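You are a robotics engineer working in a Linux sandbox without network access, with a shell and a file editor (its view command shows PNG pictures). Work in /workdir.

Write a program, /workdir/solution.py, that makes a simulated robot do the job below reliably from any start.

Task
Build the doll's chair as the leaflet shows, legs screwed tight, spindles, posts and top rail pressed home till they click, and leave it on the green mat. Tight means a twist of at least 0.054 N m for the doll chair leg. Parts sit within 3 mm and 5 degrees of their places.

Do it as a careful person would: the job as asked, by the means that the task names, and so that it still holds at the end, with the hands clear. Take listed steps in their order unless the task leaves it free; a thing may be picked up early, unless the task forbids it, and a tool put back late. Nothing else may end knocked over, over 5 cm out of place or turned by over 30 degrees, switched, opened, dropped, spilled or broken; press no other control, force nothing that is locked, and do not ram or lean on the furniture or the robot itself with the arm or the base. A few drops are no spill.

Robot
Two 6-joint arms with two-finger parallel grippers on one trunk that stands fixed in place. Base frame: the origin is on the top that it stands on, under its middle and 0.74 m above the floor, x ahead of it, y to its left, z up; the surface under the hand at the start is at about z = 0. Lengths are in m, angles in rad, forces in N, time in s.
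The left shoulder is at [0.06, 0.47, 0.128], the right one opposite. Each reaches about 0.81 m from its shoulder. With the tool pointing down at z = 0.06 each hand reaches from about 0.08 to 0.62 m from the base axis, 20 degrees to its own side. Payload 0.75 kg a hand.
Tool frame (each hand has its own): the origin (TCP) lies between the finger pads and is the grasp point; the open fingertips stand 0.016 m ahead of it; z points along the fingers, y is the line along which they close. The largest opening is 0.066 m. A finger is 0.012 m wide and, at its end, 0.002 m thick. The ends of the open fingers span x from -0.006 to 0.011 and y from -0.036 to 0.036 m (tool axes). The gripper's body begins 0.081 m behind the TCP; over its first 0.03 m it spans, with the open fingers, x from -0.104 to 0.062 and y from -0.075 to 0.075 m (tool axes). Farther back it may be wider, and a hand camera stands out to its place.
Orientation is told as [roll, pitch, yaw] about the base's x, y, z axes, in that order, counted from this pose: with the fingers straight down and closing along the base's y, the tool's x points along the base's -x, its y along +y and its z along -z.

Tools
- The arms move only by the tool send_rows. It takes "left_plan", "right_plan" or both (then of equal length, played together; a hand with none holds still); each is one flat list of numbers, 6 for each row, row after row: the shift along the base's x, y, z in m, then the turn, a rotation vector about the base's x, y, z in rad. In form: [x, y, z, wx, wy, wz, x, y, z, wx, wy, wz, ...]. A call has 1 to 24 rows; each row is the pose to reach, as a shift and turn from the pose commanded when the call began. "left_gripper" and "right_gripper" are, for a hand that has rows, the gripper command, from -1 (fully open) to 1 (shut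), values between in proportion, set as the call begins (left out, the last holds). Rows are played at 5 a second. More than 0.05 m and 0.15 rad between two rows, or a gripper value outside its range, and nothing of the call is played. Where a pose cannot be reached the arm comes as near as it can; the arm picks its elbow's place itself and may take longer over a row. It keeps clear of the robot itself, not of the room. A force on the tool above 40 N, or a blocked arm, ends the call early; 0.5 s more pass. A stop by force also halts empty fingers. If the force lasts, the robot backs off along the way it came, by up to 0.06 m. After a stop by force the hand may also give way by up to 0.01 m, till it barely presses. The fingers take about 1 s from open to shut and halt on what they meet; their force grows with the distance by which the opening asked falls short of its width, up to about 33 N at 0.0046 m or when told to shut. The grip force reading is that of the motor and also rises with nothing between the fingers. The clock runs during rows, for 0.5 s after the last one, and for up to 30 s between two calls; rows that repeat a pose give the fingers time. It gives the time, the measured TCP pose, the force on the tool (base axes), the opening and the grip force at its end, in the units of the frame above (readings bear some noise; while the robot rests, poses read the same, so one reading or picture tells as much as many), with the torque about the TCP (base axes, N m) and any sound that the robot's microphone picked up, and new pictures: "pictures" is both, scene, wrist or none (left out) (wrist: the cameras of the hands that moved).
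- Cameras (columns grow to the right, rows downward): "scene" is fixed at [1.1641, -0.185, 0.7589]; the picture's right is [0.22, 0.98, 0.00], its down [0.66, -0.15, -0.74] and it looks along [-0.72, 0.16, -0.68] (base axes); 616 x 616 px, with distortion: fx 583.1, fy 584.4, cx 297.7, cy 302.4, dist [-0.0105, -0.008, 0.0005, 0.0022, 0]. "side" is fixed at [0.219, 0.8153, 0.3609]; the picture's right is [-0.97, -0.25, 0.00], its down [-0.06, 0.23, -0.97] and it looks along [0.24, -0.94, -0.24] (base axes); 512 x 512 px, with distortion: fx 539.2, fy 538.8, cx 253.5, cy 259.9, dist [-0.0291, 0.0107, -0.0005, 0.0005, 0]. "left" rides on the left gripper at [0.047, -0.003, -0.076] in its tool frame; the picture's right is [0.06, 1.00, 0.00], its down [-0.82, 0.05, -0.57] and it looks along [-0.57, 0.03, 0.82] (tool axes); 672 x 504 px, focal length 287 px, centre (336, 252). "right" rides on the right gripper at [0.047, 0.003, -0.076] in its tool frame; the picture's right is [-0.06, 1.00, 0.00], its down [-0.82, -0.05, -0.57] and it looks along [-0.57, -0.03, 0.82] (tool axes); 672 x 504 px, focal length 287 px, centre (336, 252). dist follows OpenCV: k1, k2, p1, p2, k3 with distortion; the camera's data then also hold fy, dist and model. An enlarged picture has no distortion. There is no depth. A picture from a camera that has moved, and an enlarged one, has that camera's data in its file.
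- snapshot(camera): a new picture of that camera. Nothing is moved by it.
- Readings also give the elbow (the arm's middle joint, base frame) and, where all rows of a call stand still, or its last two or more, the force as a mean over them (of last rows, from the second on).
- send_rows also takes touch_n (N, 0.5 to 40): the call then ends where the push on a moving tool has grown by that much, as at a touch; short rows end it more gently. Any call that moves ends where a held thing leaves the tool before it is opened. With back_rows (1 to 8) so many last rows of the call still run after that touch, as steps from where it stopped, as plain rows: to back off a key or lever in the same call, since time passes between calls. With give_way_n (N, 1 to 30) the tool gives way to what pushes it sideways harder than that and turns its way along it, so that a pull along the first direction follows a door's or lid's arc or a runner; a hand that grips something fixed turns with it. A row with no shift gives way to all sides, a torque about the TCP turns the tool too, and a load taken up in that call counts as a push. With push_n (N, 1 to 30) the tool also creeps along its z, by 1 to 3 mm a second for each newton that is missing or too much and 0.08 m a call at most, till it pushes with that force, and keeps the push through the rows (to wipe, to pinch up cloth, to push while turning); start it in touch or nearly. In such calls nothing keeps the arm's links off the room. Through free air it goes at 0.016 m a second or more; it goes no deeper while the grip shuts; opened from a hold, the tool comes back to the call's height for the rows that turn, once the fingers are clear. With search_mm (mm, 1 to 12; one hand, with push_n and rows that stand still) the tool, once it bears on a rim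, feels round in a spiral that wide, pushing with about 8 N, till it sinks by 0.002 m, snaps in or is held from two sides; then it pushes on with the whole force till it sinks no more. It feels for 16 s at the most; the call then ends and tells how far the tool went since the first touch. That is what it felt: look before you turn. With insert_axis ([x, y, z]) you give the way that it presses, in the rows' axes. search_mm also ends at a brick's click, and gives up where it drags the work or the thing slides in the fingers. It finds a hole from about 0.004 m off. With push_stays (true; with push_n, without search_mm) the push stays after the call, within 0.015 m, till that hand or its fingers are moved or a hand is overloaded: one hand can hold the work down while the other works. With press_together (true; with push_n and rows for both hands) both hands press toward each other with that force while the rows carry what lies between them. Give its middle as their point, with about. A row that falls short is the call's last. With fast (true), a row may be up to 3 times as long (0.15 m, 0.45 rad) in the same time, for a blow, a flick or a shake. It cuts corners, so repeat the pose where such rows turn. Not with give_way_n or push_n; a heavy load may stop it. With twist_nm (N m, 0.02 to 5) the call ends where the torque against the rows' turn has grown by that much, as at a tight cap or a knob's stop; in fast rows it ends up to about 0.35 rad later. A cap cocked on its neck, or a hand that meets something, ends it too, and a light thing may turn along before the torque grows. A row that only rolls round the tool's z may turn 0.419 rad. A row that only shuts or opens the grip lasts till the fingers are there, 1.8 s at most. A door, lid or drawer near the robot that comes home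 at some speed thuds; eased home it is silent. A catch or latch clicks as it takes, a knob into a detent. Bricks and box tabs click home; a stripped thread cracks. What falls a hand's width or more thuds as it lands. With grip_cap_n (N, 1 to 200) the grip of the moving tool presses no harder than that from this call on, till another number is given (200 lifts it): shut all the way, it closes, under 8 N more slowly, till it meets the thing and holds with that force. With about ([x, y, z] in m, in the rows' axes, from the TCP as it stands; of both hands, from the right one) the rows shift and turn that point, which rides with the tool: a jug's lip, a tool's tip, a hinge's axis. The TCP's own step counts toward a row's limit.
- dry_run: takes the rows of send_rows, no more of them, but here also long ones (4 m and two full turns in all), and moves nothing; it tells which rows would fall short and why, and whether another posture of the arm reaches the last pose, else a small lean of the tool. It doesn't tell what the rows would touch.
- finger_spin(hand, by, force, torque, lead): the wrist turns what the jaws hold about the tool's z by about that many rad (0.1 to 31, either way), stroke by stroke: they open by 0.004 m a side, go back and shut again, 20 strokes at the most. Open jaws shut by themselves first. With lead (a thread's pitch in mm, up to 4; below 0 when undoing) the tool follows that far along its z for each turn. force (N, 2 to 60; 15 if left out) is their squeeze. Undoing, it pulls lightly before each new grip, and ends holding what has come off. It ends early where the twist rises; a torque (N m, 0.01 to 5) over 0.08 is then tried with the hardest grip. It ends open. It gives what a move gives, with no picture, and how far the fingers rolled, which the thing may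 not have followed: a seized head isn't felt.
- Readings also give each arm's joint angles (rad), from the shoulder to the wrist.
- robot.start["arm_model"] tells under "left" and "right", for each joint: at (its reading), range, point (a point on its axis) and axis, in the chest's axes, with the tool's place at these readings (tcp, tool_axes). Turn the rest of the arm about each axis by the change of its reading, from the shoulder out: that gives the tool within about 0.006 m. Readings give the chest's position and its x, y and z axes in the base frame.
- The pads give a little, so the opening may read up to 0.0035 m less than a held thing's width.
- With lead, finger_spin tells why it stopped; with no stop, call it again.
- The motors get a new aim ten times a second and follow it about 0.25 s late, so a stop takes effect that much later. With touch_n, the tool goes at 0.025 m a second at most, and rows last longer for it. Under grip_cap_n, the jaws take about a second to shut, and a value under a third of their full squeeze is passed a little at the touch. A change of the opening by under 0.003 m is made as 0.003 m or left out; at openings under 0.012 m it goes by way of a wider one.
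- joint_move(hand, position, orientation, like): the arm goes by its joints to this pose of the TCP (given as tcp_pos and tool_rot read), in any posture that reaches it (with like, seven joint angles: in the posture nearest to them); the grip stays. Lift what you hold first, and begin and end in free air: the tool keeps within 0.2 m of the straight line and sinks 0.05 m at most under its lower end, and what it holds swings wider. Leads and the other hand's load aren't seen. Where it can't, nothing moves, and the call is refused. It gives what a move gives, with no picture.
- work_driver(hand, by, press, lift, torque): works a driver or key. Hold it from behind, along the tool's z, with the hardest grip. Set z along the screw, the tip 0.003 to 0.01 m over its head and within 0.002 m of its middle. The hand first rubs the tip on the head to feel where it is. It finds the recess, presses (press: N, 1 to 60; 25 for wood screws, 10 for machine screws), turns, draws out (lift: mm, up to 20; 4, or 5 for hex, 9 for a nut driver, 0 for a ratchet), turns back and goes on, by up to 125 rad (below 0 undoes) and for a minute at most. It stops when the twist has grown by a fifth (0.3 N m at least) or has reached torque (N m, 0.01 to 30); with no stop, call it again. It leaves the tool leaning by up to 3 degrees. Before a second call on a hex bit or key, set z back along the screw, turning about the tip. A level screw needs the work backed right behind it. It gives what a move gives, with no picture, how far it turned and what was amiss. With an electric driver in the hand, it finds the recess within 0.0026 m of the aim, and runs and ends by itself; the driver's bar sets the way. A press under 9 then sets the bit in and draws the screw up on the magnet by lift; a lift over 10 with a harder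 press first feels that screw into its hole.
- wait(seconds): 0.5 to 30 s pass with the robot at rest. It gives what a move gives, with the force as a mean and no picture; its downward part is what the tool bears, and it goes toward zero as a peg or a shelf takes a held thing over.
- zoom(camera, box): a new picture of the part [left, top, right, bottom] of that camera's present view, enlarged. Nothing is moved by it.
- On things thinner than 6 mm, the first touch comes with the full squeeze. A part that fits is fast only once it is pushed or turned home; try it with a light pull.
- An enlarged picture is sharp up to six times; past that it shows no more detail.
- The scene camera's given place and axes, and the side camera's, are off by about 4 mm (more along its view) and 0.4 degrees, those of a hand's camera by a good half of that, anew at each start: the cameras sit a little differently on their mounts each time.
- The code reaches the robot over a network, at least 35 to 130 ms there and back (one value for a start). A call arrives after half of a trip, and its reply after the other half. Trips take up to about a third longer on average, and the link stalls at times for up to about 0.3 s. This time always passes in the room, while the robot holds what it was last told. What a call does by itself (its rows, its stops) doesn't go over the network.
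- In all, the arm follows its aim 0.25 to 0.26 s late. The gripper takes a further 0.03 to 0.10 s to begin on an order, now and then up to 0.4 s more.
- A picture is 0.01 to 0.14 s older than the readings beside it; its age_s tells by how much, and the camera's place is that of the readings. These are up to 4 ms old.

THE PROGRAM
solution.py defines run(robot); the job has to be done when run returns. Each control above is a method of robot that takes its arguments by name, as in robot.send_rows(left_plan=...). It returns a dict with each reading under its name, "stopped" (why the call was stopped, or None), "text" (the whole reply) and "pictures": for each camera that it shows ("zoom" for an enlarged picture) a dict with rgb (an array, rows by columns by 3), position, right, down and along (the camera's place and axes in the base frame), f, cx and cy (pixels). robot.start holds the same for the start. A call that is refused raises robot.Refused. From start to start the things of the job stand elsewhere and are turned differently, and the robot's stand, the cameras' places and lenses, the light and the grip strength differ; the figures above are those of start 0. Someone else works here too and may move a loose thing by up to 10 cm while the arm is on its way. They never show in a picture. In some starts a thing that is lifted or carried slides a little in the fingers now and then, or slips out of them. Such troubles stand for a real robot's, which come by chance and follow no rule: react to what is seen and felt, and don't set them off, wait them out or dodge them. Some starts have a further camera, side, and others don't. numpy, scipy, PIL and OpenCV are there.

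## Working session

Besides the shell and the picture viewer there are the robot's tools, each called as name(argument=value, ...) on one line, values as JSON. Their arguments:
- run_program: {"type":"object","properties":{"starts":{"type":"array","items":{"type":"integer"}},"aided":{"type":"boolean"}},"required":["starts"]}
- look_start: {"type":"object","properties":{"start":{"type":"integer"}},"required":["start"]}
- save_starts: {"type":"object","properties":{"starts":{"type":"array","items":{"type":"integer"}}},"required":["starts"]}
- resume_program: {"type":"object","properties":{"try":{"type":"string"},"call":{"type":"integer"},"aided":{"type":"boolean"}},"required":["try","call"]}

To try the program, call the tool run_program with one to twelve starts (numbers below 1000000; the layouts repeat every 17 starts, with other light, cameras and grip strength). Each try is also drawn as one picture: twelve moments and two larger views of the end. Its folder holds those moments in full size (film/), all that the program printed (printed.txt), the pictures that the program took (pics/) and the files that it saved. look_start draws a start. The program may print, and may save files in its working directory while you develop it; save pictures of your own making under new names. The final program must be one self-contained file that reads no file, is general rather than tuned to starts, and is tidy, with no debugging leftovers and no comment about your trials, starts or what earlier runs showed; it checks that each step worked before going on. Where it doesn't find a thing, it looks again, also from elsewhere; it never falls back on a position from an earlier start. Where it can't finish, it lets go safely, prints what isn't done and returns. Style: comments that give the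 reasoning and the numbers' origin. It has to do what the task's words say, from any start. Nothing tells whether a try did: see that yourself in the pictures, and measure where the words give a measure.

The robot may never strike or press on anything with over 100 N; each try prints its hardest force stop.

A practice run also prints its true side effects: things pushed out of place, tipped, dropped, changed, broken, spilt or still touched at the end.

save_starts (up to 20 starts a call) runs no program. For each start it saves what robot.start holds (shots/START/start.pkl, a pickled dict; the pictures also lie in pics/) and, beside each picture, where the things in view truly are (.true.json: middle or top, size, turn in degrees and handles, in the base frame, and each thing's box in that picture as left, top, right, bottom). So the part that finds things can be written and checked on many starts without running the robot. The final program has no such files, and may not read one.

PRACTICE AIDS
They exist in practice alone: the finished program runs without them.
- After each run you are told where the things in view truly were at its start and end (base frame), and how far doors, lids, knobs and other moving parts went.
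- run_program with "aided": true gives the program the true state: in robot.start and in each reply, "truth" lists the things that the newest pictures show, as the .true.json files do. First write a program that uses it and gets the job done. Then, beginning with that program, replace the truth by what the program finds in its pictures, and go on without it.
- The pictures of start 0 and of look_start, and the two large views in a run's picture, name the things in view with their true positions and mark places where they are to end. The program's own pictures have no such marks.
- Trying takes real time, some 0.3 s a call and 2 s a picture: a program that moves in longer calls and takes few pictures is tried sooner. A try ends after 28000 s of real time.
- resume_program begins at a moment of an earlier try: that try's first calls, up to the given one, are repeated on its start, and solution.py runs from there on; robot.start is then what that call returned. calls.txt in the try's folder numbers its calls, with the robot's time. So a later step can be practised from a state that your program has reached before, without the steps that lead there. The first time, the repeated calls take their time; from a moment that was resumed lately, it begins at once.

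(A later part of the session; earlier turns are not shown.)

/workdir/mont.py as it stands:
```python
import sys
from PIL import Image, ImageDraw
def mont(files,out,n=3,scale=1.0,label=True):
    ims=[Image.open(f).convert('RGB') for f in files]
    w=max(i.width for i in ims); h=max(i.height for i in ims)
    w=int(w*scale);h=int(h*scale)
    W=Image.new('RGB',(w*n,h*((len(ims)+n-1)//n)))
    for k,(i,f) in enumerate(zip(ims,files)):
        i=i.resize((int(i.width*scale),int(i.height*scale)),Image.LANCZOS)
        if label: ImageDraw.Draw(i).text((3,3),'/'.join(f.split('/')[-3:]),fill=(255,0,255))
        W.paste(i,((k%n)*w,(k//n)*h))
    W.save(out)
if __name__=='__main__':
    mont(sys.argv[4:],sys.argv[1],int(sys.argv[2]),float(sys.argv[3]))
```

```bash
cd /workdir; rm -f view/a.png; P=runs/047_start102/pics; python3 mont.py view/a.png 4 0.45 $P/1100_zoom.png $P/1113_zoom.png $P/1114_zoom.png $P/1115_zoom.png $P/1149_zoom.png $P/1150_zoom.png $P/1151_zoom.png $P/1164_zoom.png $P/1168_zoom.png $P/1170_zoom.png $P/1172_zoom.png $P/1179_zoom.png
```

```text
(no output)
```

View /workdir/view/a.png

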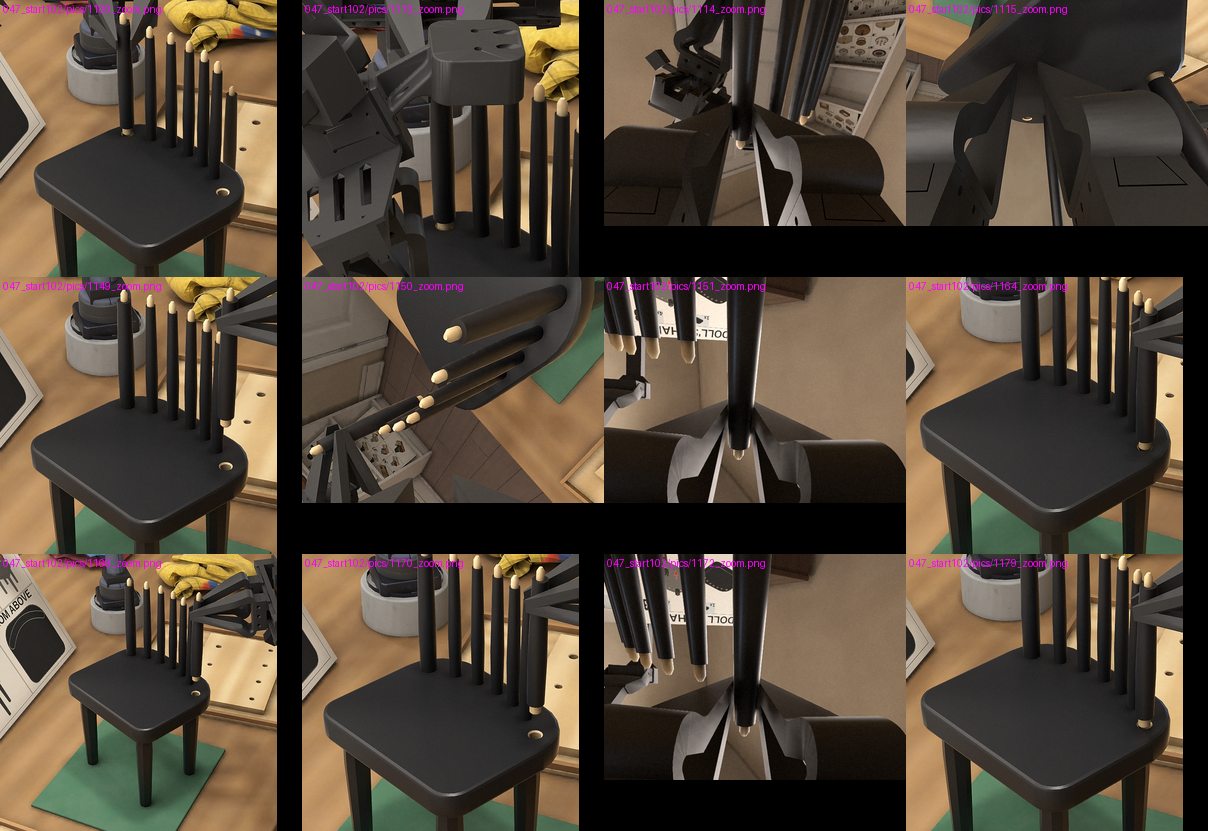

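```bash
cd /workdir; cmp solution.py old/solution_047.py && echo same; ls runs | tail -30; ls runs/047_start102; ls runs/047_start102/pics | tail -5; ls runs/047_start102/pics | wc -l
```

```text
same
045_start76
045_start78
045_start81
045_start82
045_start83
045_start84
045_start85
046_start86
046_start88
046_start90
046_start91
046_start92
046_start93
046_start94
046_start95
046_start96
046_start97
046_start98
047_start100
047_start101
047_start102
047_start103
047_start104
047_start105
047_start107
047_start108
047_start109
047_start110
047_start111
047_start99
calls.txt
film
film.png
pics
printed.txt
solution.py
993_zoom.png
994_zoom.json
994_zoom.png
995_zoom.json
995_zoom.png
544
```

```bash
cd /workdir; for s in 102 105; do echo == $s; cat runs/047_start$s/printed.txt | head -40; done
```

```text
== 102
While fitting a post: the post is not in its place
The chair is built and stands on the mat.
== 105
While fitting a spindle: the left arm does not follow
While fitting the top rail: the rail does not go into its hole
The chair is built and stands on the mat.
```

```bash
cd /workdir; ls runs/047_start102/pics | grep png | sort -n | awk -F_ '$1>=1179' | tr '\n' ' '; echo; sed -n 1135,1215p runs/047_start102/calls.txt | cut -c1-170
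```

```text
1179_zoom.png 1180_zoom.png 1181_zoom.png 1193_zoom.png 1194_zoom.png 1195_zoom.png 1211_zoom.png 1212_zoom.png 1213_zoom.png 1224_zoom.png 1225_zoom.png 1226_zoom.png 1227_zoom.png 1228_zoom.png 1229_zoom.png 1230_zoom.png 1233_zoom.png 1237_zoom.png 1238_zoom.png 1251_zoom.png 1252_zoom.png 1253_zoom.png 1269_zoom.png 1270_zoom.png 1271_zoom.png 1285_zoom.png 1286_zoom.png 1287_zoom.png 1291_zoom.png 1292_zoom.png 1293_zoom.png 1304_zoom.png 1305_zoom.png 1306_zoom.png 1330_zoom.png 1331_zoom.png 1332_zoom.png 1353_zoom.png 1354_zoom.png 1355_zoom.png 1359_zoom.png 1362_zoom.png 1363_zoom.png 1372_zoom.png 1373_zoom.png 1380_zoom.png 1382_zoom.png 1383_zoom.png 1395_zoom.png 1396_zoom.png 1397_zoom.png 1406_zoom.png 1407_zoom.png 1408_zoom.png 1426_zoom.png 1427_zoom.png 
1135 1622.7 s send_rows
1136 1623.8 s send_rows
1137 1624.7 s send_rows
1138 1625.4 s send_rows
1139 1626.2 s send_rows
1140 1627.3 s send_rows
1141 1628.2 s send_rows
1142 1630.3 s send_rows
1143 1632.1 s send_rows
1144 1635.8 s send_rows
1145 1640.4 s send_rows
1146 1644.5 s send_rows
1147 1644.6 s zoom
1148 1644.6 s zoom
1149 1644.7 s zoom
1150 1648.7 s send_rows
1151 1651.0 s send_rows
1152 1651.8 s joint_move
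1153 1653.3 s send_rows
1154 1655.3 s send_rows
1155 1656.0 s joint_move
1156 1661.4 s send_rows
1157 1663.5 s send_rows
1158 1664.9 s send_rows
1159 1665.0 s zoom
1160 1665.1 s zoom
1161 1665.2 s zoom
1162 1665.3 s zoom
1163 1665.5 s zoom
1164 1665.6 s zoom
1165 1667.5 s zoom
1166 1673.1 s send_rows
1167 1674.8 s send_rows
1168 1674.9 s zoom
1169 1680.3 s send_rows
1170 1681.8 s send_rows
1171 1688.1 s send_rows
1172 1688.1 s zoom
1173 1688.2 s zoom
1174 1690.7 s send_rows
1175 1691.8 s send_rows
1176 1693.0 s send_rows
1177 1693.7 s send_rows
1178 1695.9 s send_rows
1179 1698.0 s send_rows
1180 1699.2 s send_rows
1181 1707.6 s send_rows
1182 1709.2 s send_rows
1183 1709.9 s send_rows
1184 1715.4 s send_rows
1185 1716.7 s send_rows
1186 1716.8 s zoom
1187 1716.8 s zoom
1188 1716.9 s zoom
1189 1718.3 s send_rows
1190 1720.6 s send_rows
1191 1721.8 s send_rows
1192 1722.6 s send_rows
1193 1724.7 s send_rows
1194 1725.5 s send_rows
1195 1727.2 s send_rows
1196 1729.8 s send_rows
1197 1735.2 s send_rows
1198 1736.5 s send_rows
1199 1738.0 s send_rows
1200 1740.8 s send_rows
1201 1741.9 s send_rows
1202 1742.7 s send_rows
1203 1747.3 s send_rows
1204 1747.3 s zoom
1205 1747.4 s zoom
1206 1747.4 s zoom
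1207 1748.7 s send_rows
1208 1751.1 s send_rows
1209 1752.3 s send_rows
1210 1753.0 s send_rows
1211 1755.2 s send_rows
1212 1755.9 s send_rows
1213 1757.8 s send_rows
1214 1760.4 s send_rows
1215 1765.8 s send_rows
```

```bash
cd /workdir; rm -f view/a.png; P=runs/047_start102/pics; python3 mont.py view/a.png 5 0.45 $(for n in 1193 1194 1195 1211 1212 1213 1224 1225 1226 1227 1228 1229 1230 1233 1237 1238 1251 1252 1253 1269; do echo $P/${n}_zoom.png; done); ls -la view/a.png
```

```text
-rw-r--r-- 1 agent agent 2165759 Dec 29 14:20 view/a.png
```

View /workdir/view/a.png

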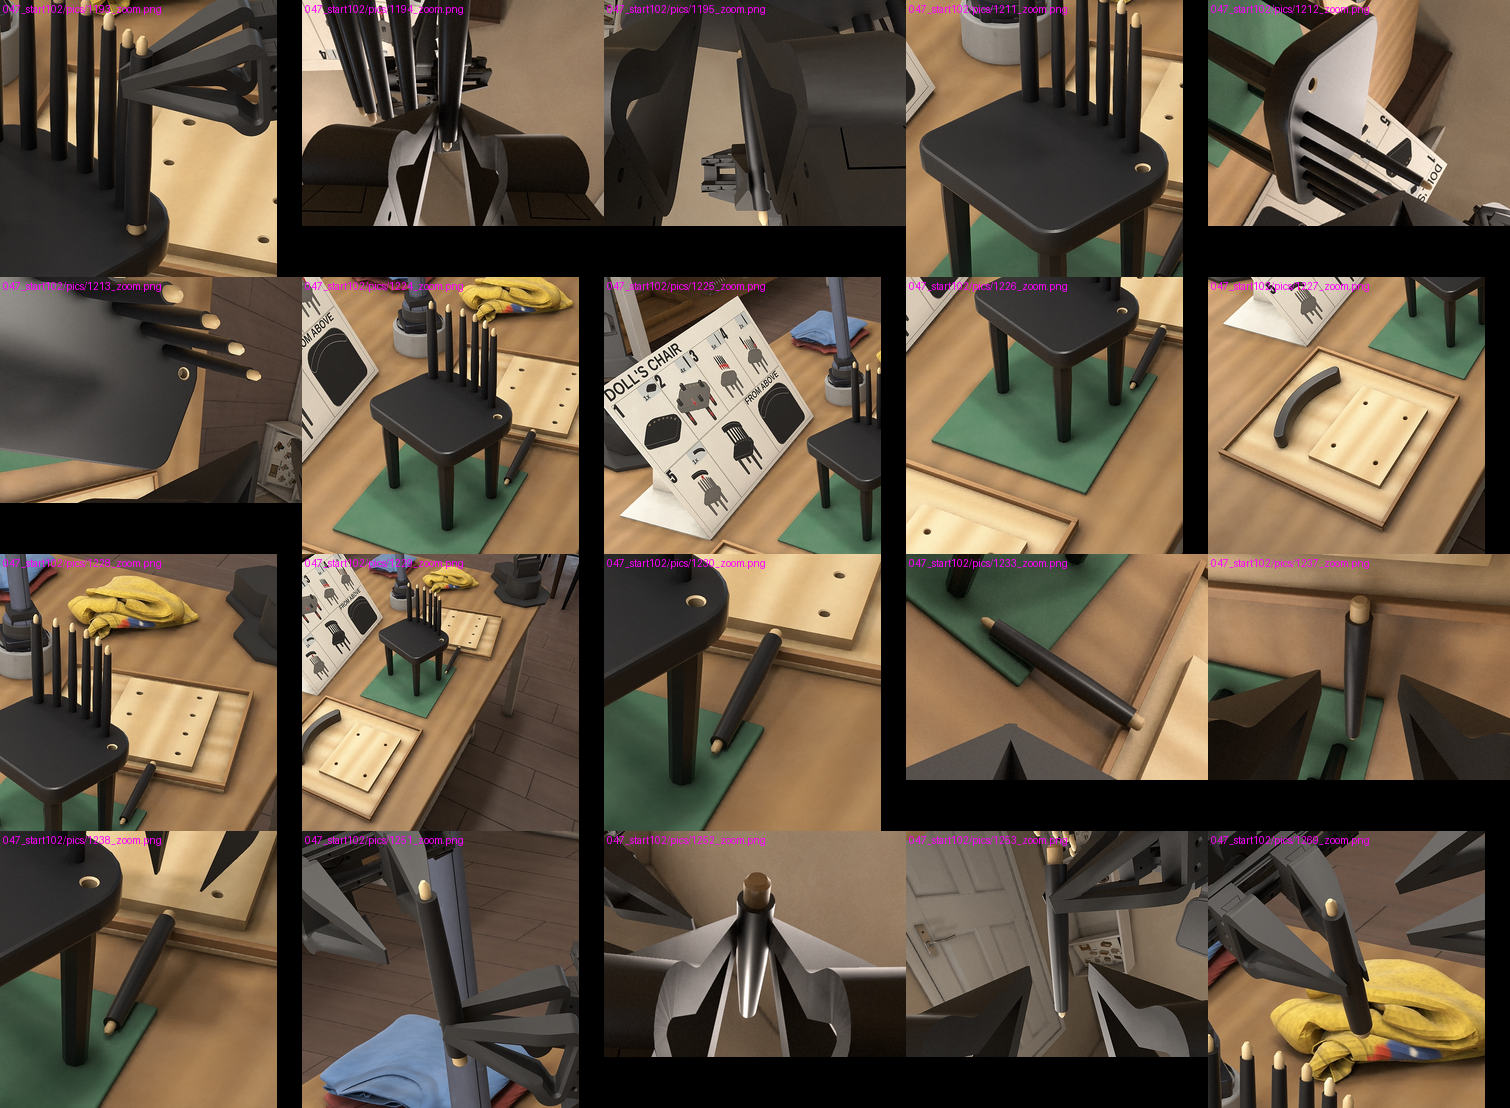

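```bash
cd /workdir; sed -n 715,775p runs/047_start105/calls.txt | cut -c1-120 | paste - - - ; echo; sed -n 1240,1310p runs/047_start105/calls.txt | cut -c1-120 | paste - - -; ls runs/047_start105/pics | grep png | sort -n | tr '\n' ' '; cat runs/047_start105/pics/$(ls runs/047_start105/pics | grep json | sort -n | tail -1)
```

```text
715 1062.2 s zoom	716 1062.3 s zoom	717 1062.5 s zoom
718 1062.6 s zoom	719 1064.7 s send_rows	720 1070.1 s send_rows
721 1070.9 s send_rows	722 1070.9 s snapshot	723 1071.7 s zoom
724 1071.8 s zoom	725 1071.9 s zoom	726 1072.1 s zoom
727 1072.2 s zoom	728 1072.3 s zoom	729 1074.4 s zoom
730 1074.6 s zoom	731 1074.8 s zoom	732 1076.2 s send_rows
733 1079.8 s send_rows	734 1079.9 s snapshot	735 1081.9 s zoom
736 1087.6 s send_rows	737 1093.0 s send_rows	738 1098.3 s send_rows
739 1102.5 s send_rows	740 1103.2 s send_rows	741 1104.8 s send_rows
742 1108.9 s send_rows	743 1109.7 s joint_move	744 1111.0 s send_rows
745 1111.8 s joint_move	746 1117.4 s send_rows	747 1121.5 s send_rows
748 1126.3 s send_rows	749 1126.4 s zoom	750 1126.5 s zoom
751 1126.6 s zoom	752 1126.7 s zoom	753 1126.9 s zoom
754 1127.2 s zoom	755 1127.4 s zoom	756 1129.5 s zoom
757 1129.6 s zoom	758 1134.7 s send_rows	759 1134.7 s zoom
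760 1139.7 s send_rows	761 1140.3 s zoom	762 1146.2 s send_rows
763 1149.5 s send_rows	764 1149.5 s zoom	765 1149.6 s zoom
766 1152.0 s send_rows	767 1153.2 s send_rows	768 1154.3 s send_rows
769 1155.1 s send_rows	770 1157.2 s send_rows	771 1159.4 s send_rows
772 1165.0 s send_rows	773 1167.6 s send_rows	774 1173.0 s send_rows
775 1175.1 s send_rows		

1240 1816.4 s send_rows	1241 1817.5 s send_rows	1242 1818.7 s send_rows
1243 1819.8 s send_rows	1244 1820.9 s send_rows	1245 1822.1 s send_rows
1246 1823.2 s send_rows	1247 1824.4 s send_rows	1248 1825.5 s send_rows
1249 1826.7 s send_rows	1250 1827.8 s send_rows	1251 1829.0 s send_rows
1252 1830.1 s send_rows	1253 1831.2 s send_rows	1254 1832.8 s send_rows
1255 1834.0 s send_rows	1256 1834.8 s send_rows	1257 1835.5 s send_rows
1258 1836.7 s send_rows	1259 1837.4 s send_rows	1260 1839.3 s send_rows
1261 1839.4 s zoom	1262 1839.6 s zoom	1263 1839.6 s zoom
1264 1839.8 s zoom	1265 1841.7 s send_rows	1266 1842.9 s send_rows
1267 1844.6 s send_rows	1268 1845.4 s send_rows	1269 1846.1 s send_rows
1270 1846.9 s send_rows	1271 1848.0 s send_rows	1272 1848.8 s send_rows
1273 1850.8 s send_rows	1274 1850.8 s zoom	1275 1851.0 s zoom
1276 1851.1 s zoom	1277 1851.3 s zoom	1278 1853.6 s send_rows
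1279 1854.3 s joint_move	1280 1856.3 s send_rows	1281 1857.1 s joint_move
1282 1862.5 s send_rows	1283 1863.6 s send_rows	1284 1868.2 s send_rows
1285 1868.2 s zoom	1286 1868.3 s zoom	1287 1868.4 s zoom
1288 1868.5 s zoom	1289 1868.5 s zoom	1290 1869.7 s send_rows
1291 1875.6 s send_rows	1292 1881.0 s send_rows	1293 1885.1 s send_rows
1294 1889.1 s send_rows	1295 1889.1 s zoom	1296 1889.2 s zoom
1297 1889.3 s zoom	1298 1892.6 s send_rows	1299 1899.1 s send_rows
1300 1904.4 s send_rows	1301 1906.6 s send_rows	1302 1909.1 s send_rows
1303 1910.2 s send_rows	1304 1912.0 s send_rows	1305 1912.7 s send_rows
1306 1915.0 s send_rows	1307 1916.2 s send_rows	1308 1917.3 s send_rows
1309 1918.0 s send_rows	1310 1919.6 s send_rows	
000_left.png 000_right.png 000_scene.png 000_side.png 010_scene.png 011_zoom.png 012_scene.png 013_zoom.png 014_zoom.png 015_zoom.png 016_scene.png 017_zoom.png 018_scene.png 019_zoom.png 020_zoom.png 021_zoom.png 023_zoom.png 024_zoom.png 028_zoom.png 031_zoom.png 033_zoom.png 037_zoom.png 041_zoom.png 044_zoom.png 046_zoom.png 049_zoom.png 051_zoom.png 054_zoom.png 060_zoom.png 061_zoom.png 062_zoom.png 066_zoom.png 069_zoom.png 071_zoom.png 077_zoom.png 079_zoom.png 082_zoom.png 084_zoom.png 088_zoom.png 090_zoom.png 092_zoom.png 096_zoom.png 097_zoom.png 098_zoom.png 099_zoom.png 100_zoom.png 113_zoom.png 117_zoom.png 118_zoom.png 131_zoom.png 132_zoom.png 133_zoom.png 140_zoom.png 141_zoom.png 142_zoom.png 153_zoom.png 154_zoom.png 270_zoom.png 274_zoom.png 275_zoom.png 276_zoom.png 284_zoom.png 285_zoom.png 286_zoom.png 291_zoom.png 292_zoom.png 293_zoom.png 294_zoom.png 296_zoom.png 297_zoom.png 308_zoom.png 309_zoom.png 310_zoom.png 322_zoom.png 323_zoom.png 324_zoom.png 336_zoom.png 337_zoom.png 421_zoom.png 425_zoom.png 426_zoom.png 427_zoom.png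 435_zoom.png 436_zoom.png 437_zoom.png 442_zoom.png 443_zoom.png 444_zoom.png 445_zoom.png 447_zoom.png 448_zoom.png 457_zoom.png 458_zoom.png 459_zoom.png 474_zoom.png 475_zoom.png 476_zoom.png 487_zoom.png 488_zoom.png 577_zoom.png 583_zoom.png 584_zoom.png 585_zoom.png 593_zoom.png 594_zoom.png 595_zoom.png 600_zoom.png 601_zoom.png 602_zoom.png 603_zoom.png 606_zoom.png 607_zoom.png 621_zoom.png 622_zoom.png 623_zoom.png 630_zoom.png 631_zoom.png 632_zoom.png 642_zoom.png 643_zoom.png 725_zoom.png 732_zoom.png 733_zoom.png 734_zoom.png 745_zoom.png 746_zoom.png 747_zoom.png 762_zoom.png 763_zoom.png 768_zoom.png 769_zoom.png 770_zoom.png 771_zoom.png 775_right.png 776_zoom.png 777_zoom.png 778_zoom.png 779_zoom.png 780_zoom.png 781_zoom.png 782_zoom.png 783_zoom.png 784_zoom.png 787_right.png 788_zoom.png 803_zoom.png 804_zoom.png 805_zoom.png 806_zoom.png 807_zoom.png 808_zoom.png 809_zoom.png 810_zoom.png 811_zoom.png 813_zoom.png 815_zoom.png 819_zoom.png 820_zoom.png 831_zoom.png 832_zoom.png 833_zoom.png 839_zoom.png 840_zoom.png 841_zoom.png 856_zoom.png 857_zoom.png 858_zoom.png 879_zoom.png 882_zoom.png 883_zoom.png 897_zoom.png 898_zoom.png 899_zoom.png 907_zoom.png 908_zoom.png 909_zoom.png 922_zoom.png 923_zoom.png 924_zoom.png 945_zoom.png 947_zoom.png 948_zoom.png 957_zoom.png 958_zoom.png 959_zoom.png 967_zoom.png 968_zoom.png 969_zoom.png 981_zoom.png 982_zoom.png 983_zoom.png 1004_zoom.png 1006_zoom.png 1007_zoom.png 1019_zoom.png 1020_zoom.png 1021_zoom.png 1030_zoom.png 1031_zoom.png 1032_zoom.png 1044_zoom.png 1045_zoom.png 1046_zoom.png 1067_zoom.png 1069_zoom.png 1070_zoom.png 1080_zoom.png 1081_zoom.png 1082_zoom.png 1091_zoom.png 1092_zoom.png 1093_zoom.png 1105_zoom.png 1106_zoom.png 1107_zoom.png 1126_zoom.png 1128_zoom.png 1129_zoom.png 1144_zoom.png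 1145_zoom.png 1146_zoom.png 1154_zoom.png 1155_zoom.png 1156_zoom.png 1167_zoom.png 1168_zoom.png 1169_zoom.png 1190_zoom.png 1194_zoom.png 1195_zoom.png 1204_zoom.png 1205_zoom.png 1206_zoom.png 1211_zoom.png 1212_zoom.png 1213_zoom.png 1226_zoom.png 1227_zoom.png 1228_zoom.png 1255_zoom.png 1256_zoom.png 1257_zoom.png 1262_zoom.png 1265_zoom.png 1266_zoom.png 1276_zoom.png 1277_zoom.png 1278_zoom.png 1299_zoom.png 1300_zoom.png 1301_zoom.png 1302_zoom.png 1325_zoom.png 1326_zoom.png 1327_zoom.png 1328_zoom.png 1338_zoom.png 1339_zoom.png 1340_zoom.png 1341_zoom.png 1349_zoom.png 1350_zoom.png 1351_zoom.png 1352_zoom.png 1353_zoom.png 1359_zoom.png 1360_zoom.png 1361_zoom.png 1412_zoom.png 1413_zoom.png 1414_zoom.png 1421_zoom.png 1422_zoom.png 1423_zoom.png 1438_zoom.png 1439_zoom.png 1440_zoom.png 1441_zoom.png 1456_zoom.png 1457_zoom.png 1458_zoom.png 1459_zoom.png 1464_zoom.png 1465_zoom.png 1466_zoom.png 1485_zoom.png 1486_zoom.png {"position": [0.4447, 0.729, 0.6368], "right": [-0.9983, -0.0575, 0.0], "down": [-0.0311, 0.5398, -0.8412], "along": [0.0483, -0.8398, -0.5407], "f": 1591.2, "cx": 187.3, "cy": 310.5, "age_s": 0.02}
```

```bash
cd /workdir; wc -l src/*; grep -n "def \|^class " src/j_work.py src/k_job.py
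```

```text
    13 src/_head.txt
   145 src/a_geom.py
   116 src/b_arm.py
   270 src/c_move.py
   146 src/d_view.py
   164 src/e_fit.py
   239 src/f_parts.py
    70 src/g_survey.py
   217 src/i_cell.py
   232 src/i_find.py
   429 src/j_skills.py
   131 src/j_work.py
   497 src/k_job.py
  2669 total
src/j_work.py:11:class Mover(Hands):
src/j_work.py:15:    def leg_grips(self):
src/j_work.py:22:    def edge_grips(self):
src/j_work.py:32:    def hops(self, goal, around):
src/j_work.py:46:    def plan_move(self, arms, grips, goals, least=0.0):
src/j_work.py:70:    def stand_by(self, move):
src/j_work.py:78:    def hangs(self):
src/j_work.py:90:    def take_work(self, move):
src/j_work.py:101:    def leave_work(self, move):
src/j_work.py:106:    def carry_work(self, move):
src/j_work.py:114:    def set_down(self, move):
src/j_work.py:124:    def move_work(self, arms, grips, goals):
src/k_job.py:12:def leg_place(insert, depth):
src/k_job.py:17:class LegFitter(Mover):
src/k_job.py:20:    def vacant(self, place):
src/k_job.py:24:    def over_leg(self, arm, T):
src/k_job.py:28:    def fit_leg(self):
src/k_job.py:40:    def make_way_for_legs(self, free):
src/k_job.py:48:        def best(T):
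src/k_job.py:54:    def screw(self, leg):
src/k_job.py:74:    def wind(self, arm, spot):
src/k_job.py:79:        def felt():
src/k_job.py:110:    def draw_tray(self):
src/k_job.py:141:    def ease(self, T, insert):
src/k_job.py:147:    def turn_seat(self, merit):
src/k_job.py:153:    def standing(self):
src/k_job.py:160:    def plan_rolls(self):
src/k_job.py:174:    def stand_up(self):
src/k_job.py:213:class BackFitter(LegFitter):
src/k_job.py:216:    def steady(self, arm, busy):
src/k_job.py:221:    def fit_upright(self, kind, hole):
src/k_job.py:234:    def start_upright(self, rod, started):
src/k_job.py:253:    def press_again(self, part):
src/k_job.py:263:    def judge(self, part, clicked):
src/k_job.py:274:    def inspect_back(self, parts):
src/k_job.py:297:    def straighten(self, rod):
src/k_job.py:317:    def true_up(self):
src/k_job.py:330:    def fit_rail(self):
src/k_job.py:344:    def press_rail(self, rail):
src/k_job.py:350:class Job(BackFitter):
src/k_job.py:354:    def prepare(self):
src/k_job.py:364:    def well_placed(self):
src/k_job.py:370:    def shift_chair(self):
src/k_job.py:374:    def finish(self):
src/k_job.py:382:    def free_hands(self):
src/k_job.py:399:    def look_round(self):
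src/k_job.py:406:    def put_work_down(self):
src/k_job.py:418:    def next_step(self):
src/k_job.py:446:    def attempt(self, what, step):
src/k_job.py:458:    def let_go(self, arm):
src/k_job.py:468:    def give_up(self):
src/k_job.py:483:    def build(self):
src/k_job.py:496:def run(robot):
```

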